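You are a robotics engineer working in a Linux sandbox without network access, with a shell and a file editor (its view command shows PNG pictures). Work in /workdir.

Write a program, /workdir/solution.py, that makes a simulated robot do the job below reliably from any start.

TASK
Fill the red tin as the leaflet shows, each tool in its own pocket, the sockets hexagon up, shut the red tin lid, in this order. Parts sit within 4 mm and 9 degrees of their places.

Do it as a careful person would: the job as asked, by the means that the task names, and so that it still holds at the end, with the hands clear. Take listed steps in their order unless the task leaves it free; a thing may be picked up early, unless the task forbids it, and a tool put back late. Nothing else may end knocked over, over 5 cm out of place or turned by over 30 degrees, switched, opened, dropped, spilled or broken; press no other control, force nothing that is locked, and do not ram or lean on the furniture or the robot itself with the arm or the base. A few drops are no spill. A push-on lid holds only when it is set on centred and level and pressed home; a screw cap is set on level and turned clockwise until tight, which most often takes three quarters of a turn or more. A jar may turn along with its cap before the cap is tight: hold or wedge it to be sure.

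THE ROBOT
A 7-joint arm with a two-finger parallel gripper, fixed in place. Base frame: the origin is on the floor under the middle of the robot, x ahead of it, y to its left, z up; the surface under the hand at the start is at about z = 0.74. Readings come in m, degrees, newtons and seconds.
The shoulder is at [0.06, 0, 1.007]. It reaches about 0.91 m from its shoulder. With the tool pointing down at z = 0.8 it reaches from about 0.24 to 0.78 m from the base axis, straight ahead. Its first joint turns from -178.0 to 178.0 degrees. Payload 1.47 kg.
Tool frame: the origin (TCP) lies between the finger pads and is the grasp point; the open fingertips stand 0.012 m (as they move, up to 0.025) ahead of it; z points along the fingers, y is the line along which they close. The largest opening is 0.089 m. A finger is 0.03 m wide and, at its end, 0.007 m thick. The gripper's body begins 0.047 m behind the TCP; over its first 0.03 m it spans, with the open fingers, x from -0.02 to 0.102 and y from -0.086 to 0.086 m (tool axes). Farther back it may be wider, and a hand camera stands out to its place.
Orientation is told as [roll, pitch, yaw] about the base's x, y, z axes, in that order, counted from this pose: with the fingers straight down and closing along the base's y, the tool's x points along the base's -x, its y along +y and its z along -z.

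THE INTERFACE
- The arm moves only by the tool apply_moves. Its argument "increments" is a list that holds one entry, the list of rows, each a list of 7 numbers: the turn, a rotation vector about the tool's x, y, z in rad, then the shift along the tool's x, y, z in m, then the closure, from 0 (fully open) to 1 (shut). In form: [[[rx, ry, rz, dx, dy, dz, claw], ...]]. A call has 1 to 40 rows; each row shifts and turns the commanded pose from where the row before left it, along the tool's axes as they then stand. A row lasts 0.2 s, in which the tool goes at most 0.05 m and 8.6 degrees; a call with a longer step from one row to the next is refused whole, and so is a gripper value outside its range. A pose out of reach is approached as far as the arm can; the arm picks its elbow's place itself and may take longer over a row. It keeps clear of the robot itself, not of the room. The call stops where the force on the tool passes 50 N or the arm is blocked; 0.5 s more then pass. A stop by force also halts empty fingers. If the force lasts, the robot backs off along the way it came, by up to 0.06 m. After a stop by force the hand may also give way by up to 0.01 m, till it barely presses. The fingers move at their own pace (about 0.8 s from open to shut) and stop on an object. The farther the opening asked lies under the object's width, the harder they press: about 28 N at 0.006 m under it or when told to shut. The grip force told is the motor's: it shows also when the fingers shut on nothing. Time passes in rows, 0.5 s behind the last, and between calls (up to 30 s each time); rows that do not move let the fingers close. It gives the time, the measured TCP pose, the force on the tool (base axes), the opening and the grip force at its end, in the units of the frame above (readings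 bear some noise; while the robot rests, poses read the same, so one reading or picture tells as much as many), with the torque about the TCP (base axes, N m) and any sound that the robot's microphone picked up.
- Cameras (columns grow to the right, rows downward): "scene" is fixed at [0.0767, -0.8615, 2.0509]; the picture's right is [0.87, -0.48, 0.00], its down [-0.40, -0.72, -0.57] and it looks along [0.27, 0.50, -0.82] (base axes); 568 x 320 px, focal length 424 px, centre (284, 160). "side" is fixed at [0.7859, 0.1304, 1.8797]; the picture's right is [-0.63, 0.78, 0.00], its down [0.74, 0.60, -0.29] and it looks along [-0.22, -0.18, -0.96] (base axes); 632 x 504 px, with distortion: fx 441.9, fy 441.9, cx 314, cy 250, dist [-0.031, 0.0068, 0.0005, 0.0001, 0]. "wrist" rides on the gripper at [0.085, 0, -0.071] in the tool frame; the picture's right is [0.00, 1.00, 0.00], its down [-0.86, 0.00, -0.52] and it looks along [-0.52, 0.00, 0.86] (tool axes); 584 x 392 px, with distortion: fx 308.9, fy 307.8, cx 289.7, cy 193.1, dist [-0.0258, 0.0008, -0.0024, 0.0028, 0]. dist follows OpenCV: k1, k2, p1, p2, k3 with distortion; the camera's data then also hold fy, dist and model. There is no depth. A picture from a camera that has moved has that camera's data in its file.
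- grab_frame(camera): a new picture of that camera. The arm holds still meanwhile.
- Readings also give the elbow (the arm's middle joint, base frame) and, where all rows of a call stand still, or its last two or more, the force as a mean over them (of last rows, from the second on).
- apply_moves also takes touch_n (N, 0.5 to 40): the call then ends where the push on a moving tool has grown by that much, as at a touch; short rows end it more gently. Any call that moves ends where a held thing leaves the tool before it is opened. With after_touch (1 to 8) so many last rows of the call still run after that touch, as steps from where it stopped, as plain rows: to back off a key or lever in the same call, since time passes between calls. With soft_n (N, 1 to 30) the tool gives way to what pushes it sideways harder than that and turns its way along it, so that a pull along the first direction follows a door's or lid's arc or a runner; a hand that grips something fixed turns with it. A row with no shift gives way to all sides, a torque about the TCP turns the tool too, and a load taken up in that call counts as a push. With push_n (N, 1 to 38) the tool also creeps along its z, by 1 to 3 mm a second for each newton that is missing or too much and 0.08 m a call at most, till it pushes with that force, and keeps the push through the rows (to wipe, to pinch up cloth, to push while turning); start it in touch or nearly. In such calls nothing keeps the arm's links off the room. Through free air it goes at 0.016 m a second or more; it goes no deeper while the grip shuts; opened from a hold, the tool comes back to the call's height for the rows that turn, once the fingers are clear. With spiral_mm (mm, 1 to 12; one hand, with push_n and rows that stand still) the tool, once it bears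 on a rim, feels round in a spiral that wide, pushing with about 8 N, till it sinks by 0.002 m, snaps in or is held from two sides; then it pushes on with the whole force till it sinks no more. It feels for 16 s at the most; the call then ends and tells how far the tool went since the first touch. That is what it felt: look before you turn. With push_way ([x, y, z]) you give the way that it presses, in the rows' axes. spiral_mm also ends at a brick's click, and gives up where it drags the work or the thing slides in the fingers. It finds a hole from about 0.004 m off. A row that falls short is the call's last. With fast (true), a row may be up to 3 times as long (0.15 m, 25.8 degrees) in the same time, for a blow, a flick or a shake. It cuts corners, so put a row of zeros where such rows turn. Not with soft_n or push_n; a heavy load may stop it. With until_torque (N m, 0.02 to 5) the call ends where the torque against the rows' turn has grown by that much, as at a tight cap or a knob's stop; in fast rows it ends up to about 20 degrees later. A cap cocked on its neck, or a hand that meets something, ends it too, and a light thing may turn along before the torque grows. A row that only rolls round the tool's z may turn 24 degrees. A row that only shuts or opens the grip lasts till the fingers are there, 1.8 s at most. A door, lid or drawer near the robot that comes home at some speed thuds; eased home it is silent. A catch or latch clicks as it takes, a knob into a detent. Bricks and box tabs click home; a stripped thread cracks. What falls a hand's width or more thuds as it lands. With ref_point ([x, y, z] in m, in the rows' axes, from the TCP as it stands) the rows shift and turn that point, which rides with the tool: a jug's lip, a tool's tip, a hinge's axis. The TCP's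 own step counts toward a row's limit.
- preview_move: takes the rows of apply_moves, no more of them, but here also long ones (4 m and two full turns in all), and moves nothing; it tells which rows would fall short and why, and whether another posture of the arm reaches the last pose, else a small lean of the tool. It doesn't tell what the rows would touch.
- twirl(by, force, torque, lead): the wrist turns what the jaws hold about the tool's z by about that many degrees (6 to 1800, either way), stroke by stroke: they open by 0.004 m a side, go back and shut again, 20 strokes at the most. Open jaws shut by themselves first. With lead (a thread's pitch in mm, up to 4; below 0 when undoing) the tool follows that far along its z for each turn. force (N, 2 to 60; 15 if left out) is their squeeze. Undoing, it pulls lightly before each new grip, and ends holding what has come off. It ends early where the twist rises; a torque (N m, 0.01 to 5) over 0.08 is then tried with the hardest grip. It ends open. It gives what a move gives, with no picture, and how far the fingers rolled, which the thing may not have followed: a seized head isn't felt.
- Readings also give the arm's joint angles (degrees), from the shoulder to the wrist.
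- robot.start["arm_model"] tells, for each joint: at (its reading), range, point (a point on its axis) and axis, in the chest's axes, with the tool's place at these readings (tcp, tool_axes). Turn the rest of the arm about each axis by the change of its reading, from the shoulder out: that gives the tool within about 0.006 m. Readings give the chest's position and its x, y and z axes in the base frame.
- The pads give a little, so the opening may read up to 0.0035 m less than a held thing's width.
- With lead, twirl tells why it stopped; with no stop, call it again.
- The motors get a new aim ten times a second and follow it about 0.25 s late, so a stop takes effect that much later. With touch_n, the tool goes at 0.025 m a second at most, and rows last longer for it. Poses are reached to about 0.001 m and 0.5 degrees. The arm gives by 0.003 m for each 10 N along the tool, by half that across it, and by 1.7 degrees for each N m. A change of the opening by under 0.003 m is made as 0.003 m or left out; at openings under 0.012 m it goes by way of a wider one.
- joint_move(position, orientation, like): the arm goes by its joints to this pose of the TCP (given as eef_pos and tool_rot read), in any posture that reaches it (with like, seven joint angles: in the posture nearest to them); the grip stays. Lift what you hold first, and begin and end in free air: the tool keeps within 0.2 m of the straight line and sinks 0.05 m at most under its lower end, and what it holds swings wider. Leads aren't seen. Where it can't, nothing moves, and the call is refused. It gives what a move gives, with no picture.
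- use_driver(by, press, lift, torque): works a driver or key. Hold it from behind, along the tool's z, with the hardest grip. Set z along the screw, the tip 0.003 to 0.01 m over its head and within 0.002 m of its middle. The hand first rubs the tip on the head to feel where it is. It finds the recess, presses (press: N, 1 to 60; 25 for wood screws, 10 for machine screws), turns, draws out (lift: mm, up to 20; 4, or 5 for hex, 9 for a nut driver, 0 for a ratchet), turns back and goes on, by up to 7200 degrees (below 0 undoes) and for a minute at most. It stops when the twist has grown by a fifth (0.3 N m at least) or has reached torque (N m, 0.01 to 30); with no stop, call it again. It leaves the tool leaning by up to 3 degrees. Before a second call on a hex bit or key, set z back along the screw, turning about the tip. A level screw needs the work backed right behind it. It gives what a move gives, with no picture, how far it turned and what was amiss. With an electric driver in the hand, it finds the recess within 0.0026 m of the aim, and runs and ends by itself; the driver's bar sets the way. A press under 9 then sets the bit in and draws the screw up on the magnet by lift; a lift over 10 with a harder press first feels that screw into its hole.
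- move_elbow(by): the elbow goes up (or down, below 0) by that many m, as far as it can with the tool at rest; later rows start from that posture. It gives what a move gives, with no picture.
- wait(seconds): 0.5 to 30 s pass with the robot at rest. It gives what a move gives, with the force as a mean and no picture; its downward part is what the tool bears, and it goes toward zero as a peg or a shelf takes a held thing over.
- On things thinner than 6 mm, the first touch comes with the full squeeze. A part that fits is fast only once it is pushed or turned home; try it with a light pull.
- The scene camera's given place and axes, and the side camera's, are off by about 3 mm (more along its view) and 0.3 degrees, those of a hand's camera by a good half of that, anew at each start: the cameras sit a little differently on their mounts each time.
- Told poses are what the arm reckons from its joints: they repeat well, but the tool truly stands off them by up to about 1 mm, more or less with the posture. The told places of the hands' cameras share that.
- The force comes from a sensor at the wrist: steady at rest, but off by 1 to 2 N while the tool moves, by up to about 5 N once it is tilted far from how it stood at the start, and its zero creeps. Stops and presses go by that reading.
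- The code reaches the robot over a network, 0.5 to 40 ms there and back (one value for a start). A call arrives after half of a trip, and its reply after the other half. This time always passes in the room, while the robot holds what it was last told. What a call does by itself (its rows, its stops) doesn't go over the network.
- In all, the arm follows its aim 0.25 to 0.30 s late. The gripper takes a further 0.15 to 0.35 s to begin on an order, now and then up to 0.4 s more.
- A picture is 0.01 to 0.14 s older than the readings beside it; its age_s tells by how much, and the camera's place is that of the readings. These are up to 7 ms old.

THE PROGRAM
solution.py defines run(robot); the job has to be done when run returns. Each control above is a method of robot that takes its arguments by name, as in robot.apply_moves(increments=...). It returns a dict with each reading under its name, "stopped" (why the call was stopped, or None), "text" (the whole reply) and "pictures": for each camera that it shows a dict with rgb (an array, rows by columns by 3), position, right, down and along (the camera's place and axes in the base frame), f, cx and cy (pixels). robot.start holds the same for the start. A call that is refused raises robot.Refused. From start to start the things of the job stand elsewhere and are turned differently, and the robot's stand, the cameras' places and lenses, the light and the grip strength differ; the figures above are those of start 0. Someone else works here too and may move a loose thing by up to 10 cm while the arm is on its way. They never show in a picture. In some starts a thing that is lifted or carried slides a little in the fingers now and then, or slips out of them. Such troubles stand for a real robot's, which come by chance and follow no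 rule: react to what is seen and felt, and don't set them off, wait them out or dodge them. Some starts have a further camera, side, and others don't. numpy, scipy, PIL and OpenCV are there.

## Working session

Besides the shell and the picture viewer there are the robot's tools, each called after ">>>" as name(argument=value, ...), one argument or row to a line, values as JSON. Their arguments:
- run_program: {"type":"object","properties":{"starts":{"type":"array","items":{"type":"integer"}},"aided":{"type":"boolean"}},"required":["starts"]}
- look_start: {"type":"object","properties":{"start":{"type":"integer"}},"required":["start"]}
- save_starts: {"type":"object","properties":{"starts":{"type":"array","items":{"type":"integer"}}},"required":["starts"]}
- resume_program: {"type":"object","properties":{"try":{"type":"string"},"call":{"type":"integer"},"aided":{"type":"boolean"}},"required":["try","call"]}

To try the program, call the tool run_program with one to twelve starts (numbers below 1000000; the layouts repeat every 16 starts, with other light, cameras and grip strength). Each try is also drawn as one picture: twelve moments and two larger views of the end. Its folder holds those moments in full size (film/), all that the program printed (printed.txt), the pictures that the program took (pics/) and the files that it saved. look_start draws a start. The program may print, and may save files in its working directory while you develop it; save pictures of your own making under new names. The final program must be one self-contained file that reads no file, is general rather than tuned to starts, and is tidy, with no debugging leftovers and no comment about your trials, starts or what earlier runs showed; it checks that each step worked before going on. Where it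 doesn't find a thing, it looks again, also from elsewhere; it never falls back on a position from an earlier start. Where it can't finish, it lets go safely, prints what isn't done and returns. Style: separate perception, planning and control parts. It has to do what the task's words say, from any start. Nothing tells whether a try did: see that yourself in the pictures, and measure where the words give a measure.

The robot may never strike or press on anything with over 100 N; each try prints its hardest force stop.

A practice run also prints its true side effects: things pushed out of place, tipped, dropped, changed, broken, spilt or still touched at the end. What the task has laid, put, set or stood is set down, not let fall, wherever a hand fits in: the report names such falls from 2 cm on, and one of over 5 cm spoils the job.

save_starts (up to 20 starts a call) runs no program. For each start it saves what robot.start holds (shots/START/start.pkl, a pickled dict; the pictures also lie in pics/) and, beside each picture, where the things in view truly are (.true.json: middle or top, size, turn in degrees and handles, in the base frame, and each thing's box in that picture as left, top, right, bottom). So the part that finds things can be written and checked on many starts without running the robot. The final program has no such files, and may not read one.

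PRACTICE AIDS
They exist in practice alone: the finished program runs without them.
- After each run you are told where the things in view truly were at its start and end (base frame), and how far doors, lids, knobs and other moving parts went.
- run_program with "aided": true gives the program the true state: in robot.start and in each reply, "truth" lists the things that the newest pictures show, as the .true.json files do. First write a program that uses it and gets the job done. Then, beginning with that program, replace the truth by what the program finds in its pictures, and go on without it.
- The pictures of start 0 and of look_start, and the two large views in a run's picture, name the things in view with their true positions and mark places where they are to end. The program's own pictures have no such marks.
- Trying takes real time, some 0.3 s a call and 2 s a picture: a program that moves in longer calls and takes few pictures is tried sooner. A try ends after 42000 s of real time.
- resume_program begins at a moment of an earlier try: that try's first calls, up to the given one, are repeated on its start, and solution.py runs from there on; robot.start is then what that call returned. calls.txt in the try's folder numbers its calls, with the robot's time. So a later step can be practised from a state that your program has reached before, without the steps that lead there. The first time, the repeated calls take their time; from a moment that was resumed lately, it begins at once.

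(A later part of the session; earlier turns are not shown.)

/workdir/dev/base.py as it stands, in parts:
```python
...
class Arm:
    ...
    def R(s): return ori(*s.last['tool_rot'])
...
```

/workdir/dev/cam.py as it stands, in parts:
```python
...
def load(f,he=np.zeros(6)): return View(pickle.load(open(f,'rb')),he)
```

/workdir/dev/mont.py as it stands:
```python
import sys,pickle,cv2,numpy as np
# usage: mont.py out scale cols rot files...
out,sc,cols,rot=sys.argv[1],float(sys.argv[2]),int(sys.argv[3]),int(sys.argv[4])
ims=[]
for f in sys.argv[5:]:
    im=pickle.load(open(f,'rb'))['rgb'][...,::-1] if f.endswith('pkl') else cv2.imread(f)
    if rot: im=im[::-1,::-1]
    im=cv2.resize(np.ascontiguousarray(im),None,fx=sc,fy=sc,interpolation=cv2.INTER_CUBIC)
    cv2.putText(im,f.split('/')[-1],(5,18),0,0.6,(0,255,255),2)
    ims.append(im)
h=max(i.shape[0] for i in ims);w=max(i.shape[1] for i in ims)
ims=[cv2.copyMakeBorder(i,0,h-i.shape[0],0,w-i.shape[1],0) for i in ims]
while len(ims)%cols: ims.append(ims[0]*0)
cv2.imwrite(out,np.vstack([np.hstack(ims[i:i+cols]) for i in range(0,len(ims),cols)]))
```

View /workdir/view/a.png

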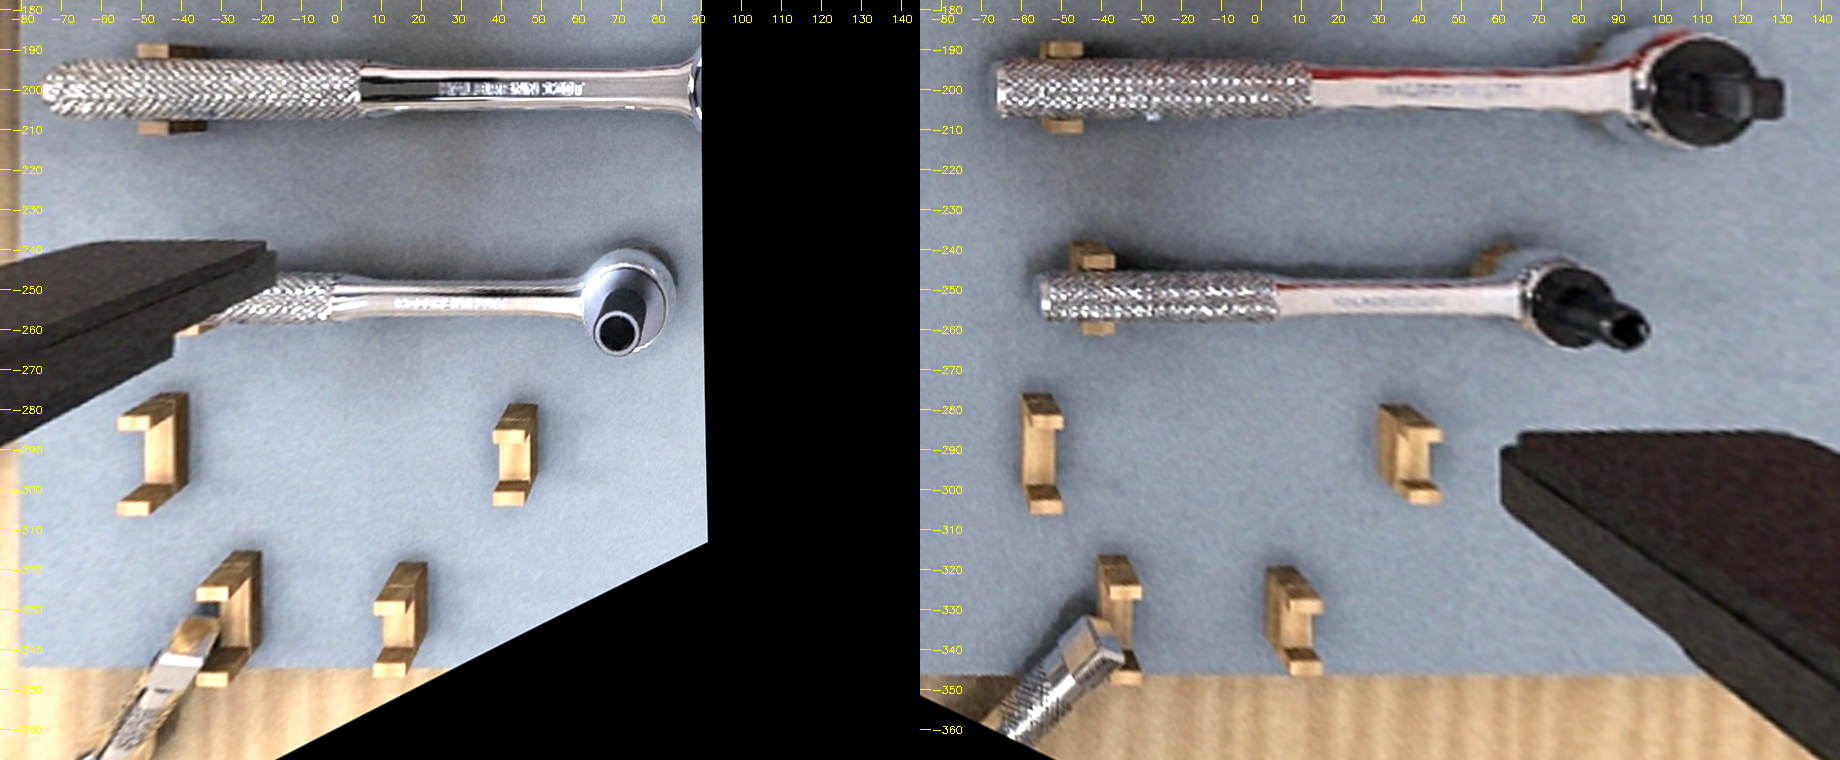

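```bash
mkdir -p /workdir/src; cd /workdir; cat > src/a_geometry.py <<'E'
"""Fill the red tin as its leaflet shows, then shut the lid.

The file has five parts: geometry, the kit's dimensions, perception (pictures to poses),
planning (poses to grips and routes) and control (the arm and the job itself).
Lengths are in metres, angles in degrees, forces in newtons.
"""
from dataclasses import dataclass, replace
from functools import cached_property
from itertools import product

import cv2
import numpy as np
from scipy import ndimage
from scipy.optimize import least_squares
from scipy.spatial.transform import Rotation

# ======================================================================================
# Geometry
# ======================================================================================

MM = 0.001
UP = np.array([0.0, 0.0, 1.0])
FINGERS_DOWN = np.diag([-1.0, 1.0, -1.0])


def unit(v):
    return v / np.maximum(np.linalg.norm(v, axis=-1, keepdims=True), 1e-12)


def dot(a, b):
    return np.sum(a * b, axis=-1)


def angle_between(a, b):
    return np.degrees(np.arccos(np.clip(dot(unit(a), unit(b)), -1, 1)))


def wrapped(degrees):
    return (degrees + 180) % 360 - 180


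def turn(axis, degrees):
    return Rotation.from_rotvec(np.asarray(axis, float) * np.radians(degrees)).as_matrix()


def attitude(yaw, pitch=0.0, roll=0.0):
    """The tool's axes for the robot's angles; a positive pitch raises the camera's side."""
    return Rotation.from_euler("xyz", [roll, pitch, yaw], degrees=True).as_matrix() @ FINGERS_DOWN


def angles_of(axes):
    """Yaw, pitch and roll of the tool's axes."""
    return Rotation.from_matrix(axes @ FINGERS_DOWN).as_euler("xyz", degrees=True)[::-1]


def level_normal(axis):
    """A level direction at right angles to each axis."""
    return unit(np.cross(UP, axis) + [0, 1e-9, 0])


@dataclass(frozen=True)
class Pose:
    """A frame: its origin and, as columns, its axes."""
    p: np.ndarray
    R: np.ndarray

    @staticmethod
    def along(centre, axis):
        """The frame whose x runs along the axis and whose y is level."""
        x = unit(np.asarray(axis, float))
        y = level_normal(x)
        return Pose(np.asarray(centre, float), np.column_stack([x, y, np.cross(x, y)]))

    def __matmul__(self, other):
        return Pose(self.point(other.p), self.R @ other.R)

    def inverse(self):
        return Pose(-self.p @ self.R, self.R.T)

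    def point(self, local):
        return self.p + np.asarray(local, float) @ self.R.T

    def local(self, world):
        return (np.asarray(world, float) - self.p) @ self.R

    def moved(self, shift):
        return Pose(self.p + shift, self.R)

    @property
    def x(self):
        return self.R[:, 0]

    @property
    def y(self):
        return self.R[:, 1]

    @property
    def z(self):
        return self.R[:, 2]


E
cat > src/b_kit.py <<'E'
# ======================================================================================
# The kit. Places are given in the tin's frame: the origin lies in the middle of the
# foam's top, u runs toward the hinge, v along it, and w upward.
# ======================================================================================

NOMINAL_TABLE_Z = 0.74
TABLE_W, BOARD_W, RIM_W = -29.3 * MM, -17.3 * MM, 2.7 * MM
TIN_HALF = np.array([80, 146]) * MM
BOARD_MIDDLE, BOARD_HALF = np.array([62, 0]) * MM, np.array([160, 360]) * MM
TROUGHS = np.array([[-67.8, 30.7, 26.0, 79.5]]) * MM      # room for the fingers: u from, to, v from, to
LEAFLET_FOOT_U, LEAFLET_LEAN, WALL_V = 228 * MM, 28.0, 605 * MM
HINGE = np.array([81 * MM, 0, RIM_W])
LID_OPEN, LID_LENGTH, LID_DEPTH = 130.0, 161 * MM, 22 * MM
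TAB_WIDTH = 34 * MM

# Size, outer diameter, v of the pocket and v of its printed number, in mm.
SOCKET_TABLE = ((22, 29.7, 119.7, 119.76), (19, 26.1, 81.9, 81.54), (17, 23.7, 47.2, 47.34),
                (15, 21.4, 14.9, 14.52), (14, 20.1, -15.6, -16.03), (13, 18.8, -44.8, -45.26),
                (12, 17.8, -72.85, -73.22), (11, 17.0, -100.05, -100.11), (10, 16.2, -126.4, -126.85))
SOCKET_U, NUMBER_U = 57.9, 37.4
RING_TABLE = {"red": (16, -78), "yellow": (16, -102), "green": (16, -126),
              "blue": (-16, -78), "orange": (-16, -102), "white": (-16, -126)}
RING_RADIUS, RING_HOLE = 8 * MM, 4.05 * MM
NUMBER_MARKS = np.array([(NUMBER_U, row[3], 0) for row in SOCKET_TABLE]) * MM
RING_MARKS = np.array([(u, v, 0) for u, v in RING_TABLE.values()]) * MM
MARKS = np.vstack([NUMBER_MARKS, RING_MARKS])


@dataclass(frozen=True, eq=False)
class Kind:
    """One tool of the set. Its own x axis points to the hexagon, tip, head or collar."""
    name: str
    family: str
    body: np.ndarray        # cylinders along the axis: from, to, radius
    seat: Pose              # where it belongs, in the tin's frame
    sink: float             # how deep it lies in the foam there
    grip_width: float       # the opening read when it is held
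    grip_at: float = 0.0    # where along the axis a long tool is held
    head: tuple = ()        # a ratchet's head: place along the axis, radius, half height
    size: int = 0           # a socket's hexagon in mm
    colour: str = ""

    @property
    def upright(self):
        return self.family in ("socket", "bit")

    @property
    def half_length(self):
        return -self.body[0, 0]

    @property
    def radius(self):
        return self.body[:, 2].max()


def make_kind(name, family, body, centre, axis, sink, grip_width, grip_at=0, head=(), **more):
    return Kind(name, family, np.array(body, float) * MM, Pose.along(np.array(centre) * MM, axis),
                sink * MM, grip_width * MM, grip_at * MM, tuple(x * MM for x in head), **more)


SOCKETS = [make_kind(f"{size} mm socket", "socket", [(-15, 15, d / 2)], (SOCKET_U, v, 3), UP, 12, d + 0.3, size=size)
           for size, d, v, _ in SOCKET_TABLE]
BITS = [make_kind(f"{colour} bit", "bit", [(-15, 15, 3.5)], (u, v, 5), UP, 10, 7.4, colour=colour)
        for colour, (u, v) in RING_TABLE.items()]
RATCHETS = [make_kind("large ratchet", "ratchet", [(-92.5, -17, 7.5), (-17, 61, 5.7)], (13.9, 42.5, -1),
                      (0, -1, 0), 8.5, 14.9, -20.5, (76.5, 16, 7.5)),
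            make_kind("small ratchet", "ratchet", [(-70, -13, 6), (-13, 46, 4.6)], (-20.05, 63.6, -1),
                      (0, 1, 0), 7, 11.9, -20, (58, 12, 6))]
EXTENSIONS = [make_kind("long extension", "extension", [(-75, -64, 4.9), (-64, 51, 5.6), (51, 75, 8.65)],
                        (-51.9, 59.8, -0.3), (0, 1, 0), 9, 10.8, -3),
              make_kind("short extension", "extension", [(-37.5, -26.5, 4.9), (-26.5, 13.5, 5.6), (13.5, 37.5, 8.65)],
                        (-51.9, -79.5, -0.3), (0, 1, 0), 9, 10.8, -6)]
LEAFLET_ORDER = SOCKETS + BITS + RATCHETS + EXTENSIONS


@dataclass(frozen=True, eq=False)
class Part:
    """A tool and where it is."""
    kind: Kind
    pose: Pose

    @property
    def standing(self):
        return abs(self.pose.x[2]) > 0.8


def floor_level(uv):
    """The w of whatever carries a thing at these places of the tin's frame."""
    uv = np.asarray(uv)[..., :2]
    in_tin = np.all(np.abs(uv) < TIN_HALF, axis=-1)
    on_board = np.all(np.abs(uv - BOARD_MIDDLE) < BOARD_HALF, axis=-1)
    return np.where(in_tin, 0.0, np.where(on_board, BOARD_W, TABLE_W))


def lid_frame(tin, angle):
    """The lid at an angle: x runs from its free edge to the hinge, z out of its top."""
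    return tin @ Pose(HINGE, turn((0, 1, 0), angle))


# The hand, in the tool's frame.
FULL_OPENING = 88.8 * MM
PAD_HALF = 15 * MM
CAMERA_MOUNT = np.array([0.085, 0.0, -0.071])
CAMERA_LOOKS = unit(np.array([-0.52, 0.0, 0.86]))


def fingertip_reach(opening):
    """How far the fingertips stand ahead of the TCP; they swing on links."""
    return np.sqrt(0.055 ** 2 - (0.035465 - (FULL_OPENING - opening) / 2) ** 2) - 0.0299


E
cat > src/c_views.py <<'E'
# ======================================================================================
# Perception: cameras and the tin
# ======================================================================================

class View:
    """A picture with its camera. `mount` corrects the told place: shift, then rotation vector."""

    def __init__(self, picture, opening=None, mount=np.zeros(6)):
        self.picture, self.opening = picture, opening
        self.rgb = np.asarray(picture["rgb"], np.float32)
        left, _, right = np.linalg.svd(np.column_stack([picture["right"], picture["down"], picture["along"]]))
        self.told = Pose(np.array(picture["position"], float), left @ right)
        self.camera = self.corrected(mount)
        self.focal = np.array([picture["f"], picture.get("fy", picture["f"])])
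        self.centre = np.array([picture["cx"], picture["cy"]])
        self.distortion = np.array(picture.get("dist", np.zeros(5)), float)

    def corrected(self, mount):
        return self.told @ Pose(mount[:3], Rotation.from_rotvec(mount[3:]).as_matrix())

    def project(self, points, camera=None):
        seen = (camera or self.camera).local(points)
        depth = np.maximum(seen[..., 2], 0.005)
        x, y = np.clip(seen[..., 0] / depth, -2, 2), np.clip(seen[..., 1] / depth, -2, 2)
        k1, k2, p1, p2, k3 = self.distortion
        r2 = x * x + y * y
        gain = 1 + r2 * (k1 + r2 * (k2 + r2 * k3))
        bent = np.stack([x * gain + 2 * p1 * x * y + p2 * (r2 + 2 * x * x),
                         y * gain + p1 * (r2 + 2 * y * y) + 2 * p2 * x * y], -1)
        return bent * self.focal + self.centre

    @staticmethod
    def sample(image, pixels):
        """The image's values at the pixels; zero outside it."""
        flat = np.asarray(pixels, np.float32).reshape(-1, 2)
        grid = np.pad(flat, ((0, -len(flat) % 1024), (0, 0))).reshape(-1, 1024, 2)
        values = cv2.remap(image, grid, None, cv2.INTER_LINEAR).reshape(grid.shape[0] * 1024, -1)
        return values[:len(flat)].reshape(pixels.shape[:-1] + image.shape[2:])

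    def at(self, image, points):
        return self.sample(image, self.project(points))

    def cover(self, mask, corners, value=0):
        """Paint the outline of a convex solid into a mask."""
        cv2.fillConvexPoly(mask, cv2.convexHull(np.round(self.project(corners)).astype(np.int32)), value)

    @cached_property
    def free(self):
        """1 where the picture is not hidden by the fingers."""
        mask = np.ones(self.rgb.shape[:2], np.float32)
        if self.opening is not None:
            down = np.cross(CAMERA_LOOKS, (0, 1, 0))
            tool = self.camera @ Pose(CAMERA_MOUNT, np.column_stack([(0, 1, 0), down, CAMERA_LOOKS])).inverse()
            tool = self.told @ Pose(CAMERA_MOUNT, np.column_stack([(0, 1, 0), down, CAMERA_LOOKS])).inverse()
            tip, gap = fingertip_reach(self.opening), self.opening / 2
            for side, (front, back, inner, outer, half) in product((-1, 1), FINGER_BLOCKS):
                corners = product((-half, half), (side * (gap + inner), side * (gap + outer)), (tip - front, tip - back))
                self.cover(mask, tool.point(list(corners)))
        return cv2.erode(mask, np.ones((5, 5)), borderValue=0)

    @cached_property
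    def brightness(self):
        return self.rgb.max(axis=2)


# A finger as blocks: from and to behind its tip, from and to outside its pad, half width.
FINGER_BLOCKS = np.array([(0, 37, 0, 7.5, 15), (11, 40, 3, 14, 15), (32, 52, 3, 26, 18), (45, 75, 3, 42, 20)]) * MM


def plane_grid(frame, u_range, v_range, step, w=0.0):
    """Points of a level grid in a frame; rows follow u, columns follow v."""
    u, v = np.meshgrid(np.arange(*u_range, step), np.arange(*v_range, step), indexing="ij")
    return frame.point(np.stack([u, v, np.zeros_like(u) + w], -1))


def foam_pattern(uv):
    """How bright the foam is at these places: dark but for its rings and numbers."""
    from_ring = np.linalg.norm(uv[..., None, :2] - RING_MARKS[:, :2], axis=-1).min(-1)
    on_number = np.all(np.abs(uv[..., None, :2] - NUMBER_MARKS[:, :2]) < (4 * MM, 6 * MM), axis=-1).any(-1)
    return (((from_ring > RING_HOLE) & (from_ring < RING_RADIUS)) + 0.4 * on_number).astype(np.float32)


def find_tin(view):
    """The tin's rough frame from the pattern of its foam, or None."""
    step, radius = 2 * MM, 0.15
    height = NOMINAL_TABLE_Z - TABLE_W
    ground = plane_grid(Pose(np.zeros(3), np.eye(3)), (0.1, 1.05), (-0.9, 0.9), step, height)
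    picture = cv2.GaussianBlur(view.at(view.brightness, ground), (0, 0), 1.0)
    picture = np.log(picture + 20)
    flat = plane_grid(Pose(np.zeros(3), np.eye(3)), (-radius, radius), (-radius, radius), step)
    best = (0.0, None)
    for yaw in range(-60, 61, 3):
        local = flat @ turn(UP, yaw)
        inside = (np.abs(local[..., 1]) < TIN_HALF[1] - 8 * MM) & (np.abs(local[..., 0] - 10 * MM) < 40 * MM)
        pattern = cv2.GaussianBlur(foam_pattern(local), (0, 0), 1.0)
        match = cv2.matchTemplate(picture, pattern, cv2.TM_CCOEFF_NORMED, mask=inside.astype(np.float32))
        match = np.where(np.abs(match) <= 1, match, 0)
        row, column = np.unravel_index(match.argmax(), match.shape)
        if match[row, column] > best[0]:
            best = (match[row, column], Pose(ground[row, column] + (radius, radius, 0), turn(UP, yaw)))
    find_tin.score = best[0]
    return best[1] if best[0] > 0.55 else None


def sight_marks(view, tin, wanted, slack=0):
    """The marks on the foam that a view shows whole: their numbers and their pixels.

    Each mark's window is drawn `slack` times onto the bright spot near it before it is measured.
    """
    offsets = plane_grid(Pose(np.zeros(3), np.eye(3)), (-0.011, 0.0111), (-0.011, 0.0111), 0.25 * MM)
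    found, pixels = [], []
    for index in wanted:
        if index < len(NUMBER_MARKS):
            size = np.max(np.abs(offsets[..., :2]) / (6.2 * MM, 9 * MM), axis=-1)
        else:
            size = np.linalg.norm(offsets, axis=-1) / (10.5 * MM)
        window, border, place = size < 1, (size < 1) & (size > 0.92), MARKS[index]
        for _ in range(slack + 1):
            where = view.project(tin.point(place + offsets))
            patch = view.sample(view.brightness, where)
            dark, bright = np.percentile(patch[window], (25, 97))
            weight = np.clip((patch - dark) / max(bright - dark, 1) - 0.15, 0, 0.7) * window
            place = place + np.tensordot(weight, offsets, 2) / max(weight.sum(), 1e-6)
        whole = view.sample(view.free, where)[window].min() > 0.5 and weight[border].mean() < 0.03
        if whole and bright > 1.35 * dark + 10:
            found.append(index)
            pixels.append(view.project(tin.point(place)))
    return found, np.reshape(pixels, (-1, 2))


def nudged(tin, change):
    return Pose(tin.p + change[:3], turn(UP, np.degrees(change[3])) @ tin.R)


def calibrate(views, tin):
    """The camera's mount and the tin's frame that explain the marks in all views, and the misfit in pixels."""
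    mount, misfit = np.zeros(6), np.inf
    doubt = np.array([3 * MM] * 3 + [np.radians(0.3)] * 3)
    for slack in (3, 2, 1):
        views = [View(view.picture, view.opening, mount) for view in views]
        sightings = [sight_marks(view, tin, range(len(MARKS)), slack) for view in views]
        if sum(len(found) for found, _ in sightings) < 20:
            return mount, tin, np.inf

        def errors(x):
            moved = nudged(tin, x[6:])
            gaps = [view.project(moved.point(MARKS[found]), view.corrected(x[:6])) - pixels
                    for view, (found, pixels) in zip(views, sightings)]
            return np.concatenate([np.concatenate(gaps).ravel(), 0.5 * x[:6] / doubt])

        fit = least_squares(errors, np.r_[mount, np.zeros(4)], x_scale=MM, loss="soft_l1", f_scale=0.5)
        mount, tin, misfit = fit.x[:6], nudged(tin, fit.x[6:]), np.median(np.abs(fit.fun))
    return mount, tin, misfit


def relocate_tin(view, tin, wanted):
    """The tin's frame as this one view sees it, which takes out the arm's own error there."""
    found, pixels = sight_marks(view, tin, wanted, slack=2)
    if len(found) < 2:
        return tin
    doubt = np.array([2 * MM, 2 * MM, 0.7 * MM, np.radians(0.3)])

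    def errors(x):
        return np.r_[(view.project(nudged(tin, x).point(MARKS[found])) - pixels).ravel(), 0.3 * x / doubt]

    return nudged(tin, least_squares(errors, np.zeros(4), x_scale=MM, loss="cauchy", f_scale=0.5).x)


E
sed -i '/tool = self.camera @ Pose(CAMERA_MOUNT/d' src/c_views.py
cat > dev/lib.py <<'E'
import glob,pickle,os,sys,time
src=''.join(open(f).read() for f in sorted(glob.glob('/workdir/src/[a-y]_*.py')))
open('/tmp/sol_lib.py','w').write(src)
sys.path.insert(0,'/tmp')
from sol_lib import *
import sol_lib as S
np.set_printoptions(precision=2,suppress=True,linewidth=170)
def pic(f): return pickle.load(open(f,'rb'))
def view(f,mount=np.zeros(6)):
    p=pic(f); return View(p,p['width'],mount)
E
cat > dev/t_cal.py <<'E'
from lib import *
out={}
for d in sorted(glob.glob('runs/00[89]_*')):
    fs=sorted(glob.glob(d+'/c*.pkl'))
    if not fs: continue
    vs=[view(f) for f in fs]; t0=time.time()
    tin=find_tin(vs[0]); t1=time.time()
    m,t,mis=calibrate(vs,tin)
    m2,t2,_=calibrate([vs[i] for i in (1,3,4,7,8)],tin)
    out[d]=(m,t.p,t.R)
    print(d[-2:],'%.2f'%find_tin.score,(tin.p-t.p)*1e3,'mount',m[:3]*1e3,np.degrees(m[3:]),'tin',t.p*1e3,'%.2f'%np.degrees(np.arctan2(t.x[1],t.x[0])),'mis %.2f'%mis,'d',(m2-m)[:3]*1e3,(t2.p-t.p)*1e3,'%.1f %.1f'%(t1-t0,time.time()-t1))
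pickle.dump(out,open('dev/cal.pkl','wb'))
E
PYTHONPATH=dev python3 dev/t_cal.py
```

```text
Traceback (most recent call last):
  File "/workdir/dev/t_cal.py", line 1, in <module>
    from lib import *
  File "/workdir/dev/lib.py", line 5, in <module>
    from sol_lib import *
  File "/tmp/sol_lib.py", line 11, in <module>
    import cv2
ModuleNotFoundError: No module named 'cv2'
```

```bash
cd /workdir; python3 dev/t_cal.py
```

```text
16 0.81 [ 2.72  0.39 -1.6 ] mount [ 1.26  2.42 -1.3 ] [ 0.05 -0.11  0.22] tin [ 555.28 -232.39  770.9 ] -0.01 mis 0.19 d [-0.7   0.05  0.16] [ 0.12 -0.   -0.28] 2.3 1.9
17 0.79 [ 2.63 -0.    0.17] mount [0.13 1.15 1.08] [-0.12 -0.03 -0.25] tin [ 555.37 -132.    769.13] -0.09 mis 0.13 d [-0.31 -0.19  0.18] [ 0.   -0.05 -0.17] 2.3 1.9
18 0.78 [ 1.1  -3.23  0.39] mount [-1.99 -0.05  2.06] [-0.16  0.07  0.12] tin [604.9  -80.77 768.91] -0.02 mis 0.15 d [ 0.17 -0.18  0.02] [0.03 0.01 0.02] 2.4 2.0
19 0.81 [-0.41 -0.21  0.09] mount [-0.16 -0.21  2.69] [-0.07  0.07  0.01] tin [ 554.41 -181.79  769.21] -0.04 mis 0.11 d [ 0.27 -0.07 -0.15] [ 0.02 -0.02  0.19] 2.4 1.9
20 0.80 [ 4.69 -3.02 -0.41] mount [-2.06  1.94  3.42] [-0.25  0.01  0.19] tin [ 605.31 -180.98  769.71] 0.08 mis 0.16 d [-0.05  0.4  -0.02] [ 0.05 -0.03 -0.32] 2.4 2.0
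21 0.80 [ 0.06 -0.89  1.53] mount [-1.28  0.35  2.2 ] [0.01 0.18 0.19] tin [ 553.94 -131.11  767.77] 0.06 mis 0.12 d [ 0.1  -0.25 -0.01] [0.   0.   0.11] 2.5 2.0
22 0.82 [-0.91  1.67 -0.25] mount [ 0.56 -0.43  0.87] [ 0.13  0.18 -0.03] tin [554.91 -31.67 769.55] -0.01 mis 0.11 d [ 0.16 -0.16 -0.19] [-0.01 -0.    0.26] 2.4 1.9
23 0.79 [ 1.   -0.16  0.02] mount [0.06 1.03 1.98] [-0.11 -0.03 -0.07] tin [555.   -81.84 769.28] -0.11 mis 0.14 d [-0.37  0.02  0.13] [-0.01 -0.03 -0.21] 2.4 1.9
25 0.78 [ 0.67 -2.32 -0.2 ] mount [-1.15  0.28  3.89] [-0.01 -0.03  0.01] tin [ 555.33 -131.68  769.5 ] -0.07 mis 0.13 d [ 0.02 -0.12  0.17] [-0.   -0.05 -0.12] 2.3 1.9
26 0.81 [0.6  0.72 0.51] mount [0.68 1.63 0.02] [ 0.08 -0.19  0.09] tin [ 605.4  -130.72  768.79] -0.09 mis 0.12 d [-0.13 -0.24 -0.17] [-0.01 -0.04  0.26] 2.4 1.9
27 0.79 [ 0.86  0.09 -0.19] mount [-0.85  0.77  1.64] [-0.06  0.07 -0.04] tin [ 605.14 -132.09  769.49] -0.05 mis 0.11 d [ 0.12 -0.18  0.07] [-0.02 -0.02  0.04] 2.5 1.9
28 0.80 [ 1.2  -1.97  0.8 ] mount [-3.11 -0.57 -0.17] [-0.33  0.02 -0.04] tin [554.8  -82.03 768.5 ] -0.06 mis 0.15 d [0.38 0.15 0.01] [-0.04 -0.05 -0.08] 2.5 1.9
30 0.82 [0.32 1.29 0.02] mount [-0.02 -1.29 -1.88] [-0.26  0.19  0.03] tin [ 555.68 -181.29  769.28] -0.02 mis 0.13 d [ 0.23 -0.1  -0.11] [-0.09  0.03  0.26] 2.4 1.9
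31 0.82 [ 0.3   1.91 -0.56] mount [-0.07 -0.19 -1.2 ] [-0.13  0.15  0.1 ] tin [555.7  -81.91 769.86] -0.07 mis 0.15 d [ 0.39 -0.09 -0.01] [-0.07 -0.03  0.07] 2.4 1.9
```

```bash
cd /workdir; python3 - <<'E'
import sys; sys.path.insert(0,'dev')
from lib import *
for d in sorted(glob.glob('runs/00[89]_*'))[:8]:
    p=pic(d+'/c03.pkl'); r,pi,y=p['tool_rot']; T=Pose(np.array(p['eef_pos']),attitude(y,pi,r)); v=View(p)
    c=T.inverse()@v.told; print(d[-2:],c.p*1e3,c.z,p['f'],p['cx'],p['cy'],p['rgb'].shape,p['rgb'].mean((0,1)))
E
python3 dev/mont.py view/a.png 0.75 4 0 runs/008_start{16,18,19,20,21,22,23}/s07.pkl runs/009_start{25,26,28,30,31}/s07.pkl
```

```text
16 [ 85.92   0.42 -71.45] [-0.52 -0.    0.86] 308.9 289.7 193.1 (392, 584, 3) [114.67  85.6   78.16]
17 [ 85.93   0.33 -71.55] [-0.52  0.    0.86] 308.9 289.7 193.1 (392, 584, 3) [80.12 60.22 55.61]
18 [ 85.9    0.13 -71.5 ] [-0.52  0.    0.86] 308.9 289.7 193.1 (392, 584, 3) [101.28  75.73  67.38]
19 [ 85.88   0.32 -71.45] [-0.52  0.    0.86] 308.9 289.7 193.1 (392, 584, 3) [90.08 64.76 54.29]
20 [ 85.8    0.67 -71.2 ] [-0.52 -0.    0.86] 308.9 289.7 193.1 (392, 584, 3) [127.56  88.13  75.96]
21 [ 85.8    0.25 -71.6 ] [-0.52  0.    0.86] 308.9 289.7 193.1 (392, 584, 3) [114.74  82.41  73.05]
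22 [ 85.85   0.5  -71.3 ] [-0.52 -0.    0.86] 308.9 289.7 193.1 (392, 584, 3) [98.81 76.9  68.83]
23 [ 85.98   0.37 -71.35] [-0.52  0.    0.86] 308.9 289.7 193.1 (392, 584, 3) [88.75 65.78 57.69]
```

View /workdir/view/a.png

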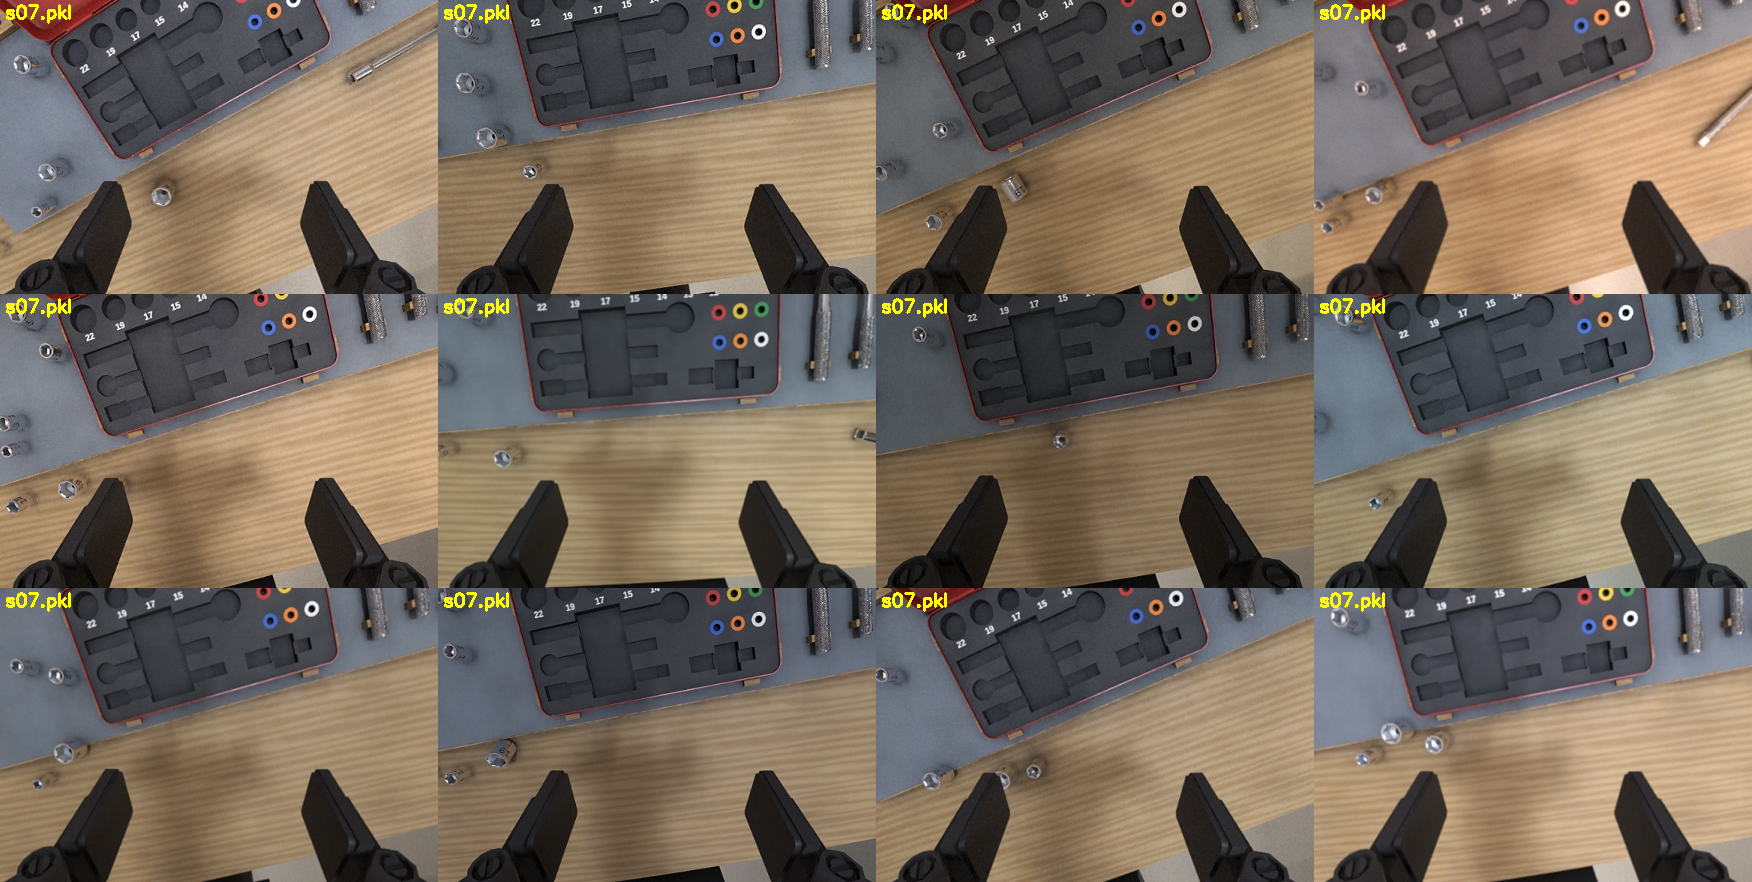

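```bash
cd /workdir; python3 - <<'E'
import re
s=open('src/b_kit.py').read()
s=s.replace('CAMERA_MOUNT = np.array([0.085, 0.0, -0.071])','CAMERA_MOUNT = np.array([0.0857, 0.0, -0.0713])')
s=s.replace('''def lid_frame(tin, angle):
    """The lid at an angle: x runs from its free edge to the hinge, z out of its top."""
    return tin @ Pose(HINGE, turn((0, 1, 0), angle))
''','''def lid_frame(tin, angle):
    """The lid at an angle: x runs from its free edge to the hinge, z out of its top."""
    return tin @ Pose(HINGE, turn((0, 1, 0), angle))


def board_solid(tin):
    return Solid.between(tin, (*(BOARD_MIDDLE - BOARD_HALF), TABLE_W), (*(BOARD_MIDDLE + BOARD_HALF), BOARD_W))


def tin_solid(tin):
    return Solid.between(tin, (*-TIN_HALF, BOARD_W), (*TIN_HALF, RIM_W))


def lid_solid(tin, angle):
    return Solid.between(lid_frame(tin, angle), (-LID_LENGTH, -TIN_HALF[1], 0), (0, TIN_HALF[1], LID_DEPTH))


def leaflet_solid(tin, v_from=-WALL_V):
    foot = tin @ Pose(np.array([LEAFLET_FOOT_U, 0, TABLE_W]), turn((0, 1, 0), LEAFLET_LEAN))
    return Solid.between(foot, (0, v_from, 0), (0.1, WALL_V, 0.31))
''')
open('src/b_kit.py','w').write(s)
s=open('src/a_geometry.py').read()
s+='''@dataclass(frozen=True, eq=False)
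class Solid:
    """A box, or a cylinder along its frame's x."""
    frame: Pose
    half: np.ndarray
    round: bool = False

    @staticmethod
    def between(frame, low, high, round=False):
        low, high = np.array(low, float), np.array(high, float)
        return Solid(Pose(frame.point((low + high) / 2), frame.R), (high - low) / 2, round)

    def grown(self, by):
        return replace(self, half=self.half + by)

    def distance(self, points):
        """Signed distance of points from the surface."""
        q = np.abs(self.frame.local(points))
        if self.round:
            gap = np.stack([q[..., 0] - self.half[0], np.hypot(q[..., 1], q[..., 2]) - self.half[1]], -1)
        else:
            gap = q - self.half
        return np.linalg.norm(np.maximum(gap, 0), axis=-1) + np.minimum(gap.max(-1), 0)

    def met_by(self, origin, rays):
        """Which rays from the origin pass through the solid's box."""
        start, heading = self.frame.local(origin), rays @ self.frame.R + 1e-9
        middle, spread = -start / heading, self.half / np.abs(heading)
        return np.maximum((middle - spread).max(-1), 0) < (middle + spread).min(-1)


'''
open('src/a_geometry.py','w').write(s)
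s=open('src/c_views.py').read()
s=s.replace('''    @cached_property
    def brightness(self):''','''    @cached_property
    def rays(self):
        """The line of sight of every pixel."""
        pixels = np.indices(self.rgb.shape[:2], np.float32)[::-1].reshape(2, -1).T
        matrix = np.array([[self.focal[0], 0, self.centre[0]], [0, self.focal[1], self.centre[1]], [0, 0, 1]])
        flat = cv2.undistortPoints(np.ascontiguousarray(pixels)[:, None], matrix, self.distortion)
        return np.dstack([flat.reshape(*self.rgb.shape[:2], 2), np.ones(self.rgb.shape[:2])]) @ self.camera.R.T

    def shows(self, solid):
        return solid.met_by(self.camera.p, self.rays)

    @cached_property
    def tone(self):
        """Per pixel: lightness, warmth (red against blue) and greenness, on a log scale."""
        red, green, blue = np.moveaxis(np.log(cv2.GaussianBlur(self.rgb, (0, 0), 0.7) + 12), -1, 0)
        return np.dstack([(red + green + blue) / 3, red - blue, green - (red + blue) / 2])

    @cached_property
    def brightness(self):''')
open('src/c_views.py','w').write(s)
E
cat > dev/t_ev.py <<'E'
from lib import *
cal=pickle.load(open('dev/cal.pkl','rb'))
ims=[]
for d,f in (('runs/008_start17','s01'),('runs/008_start22','s09'),('runs/008_start20','s05')):
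    m,p,R=cal[d]; tin=Pose(p,R); v=view(f'{d}/{f}.pkl',m)
    im=v.rgb.copy()
    for mask,c in ((v.free>0,(0,255,0)),(v.shows(board_solid(tin)),(255,255,0)),(v.shows(tin_solid(tin)),(0,255,255)),(v.shows(lid_solid(tin,130)),(255,0,255)),(v.shows(leaflet_solid(tin,0.17)),(0,0,255))):
        e=cv2.morphologyEx(mask.astype(np.uint8),cv2.MORPH_GRADIENT,np.ones((2,2)))>0; im[e]=c
    t=v.tone; l=t[...,0]-cv2.GaussianBlur(t[...,0],(0,0),3)
    g=lambda a: np.repeat(np.clip(a,0,255)[...,None],3,2)
    ims.append(np.hstack([im[...,::-1],g(128+t[...,1]*200),g(np.abs(l)*1000)]))
cv2.imwrite('view/a.png',np.vstack(ims))
E
python3 dev/t_ev.py
```

```text
[ WARN:0@0.668] global loadsave.cpp:1063 imwrite_ Unsupported depth image for selected encoder is fallbacked to CV_8U.
```

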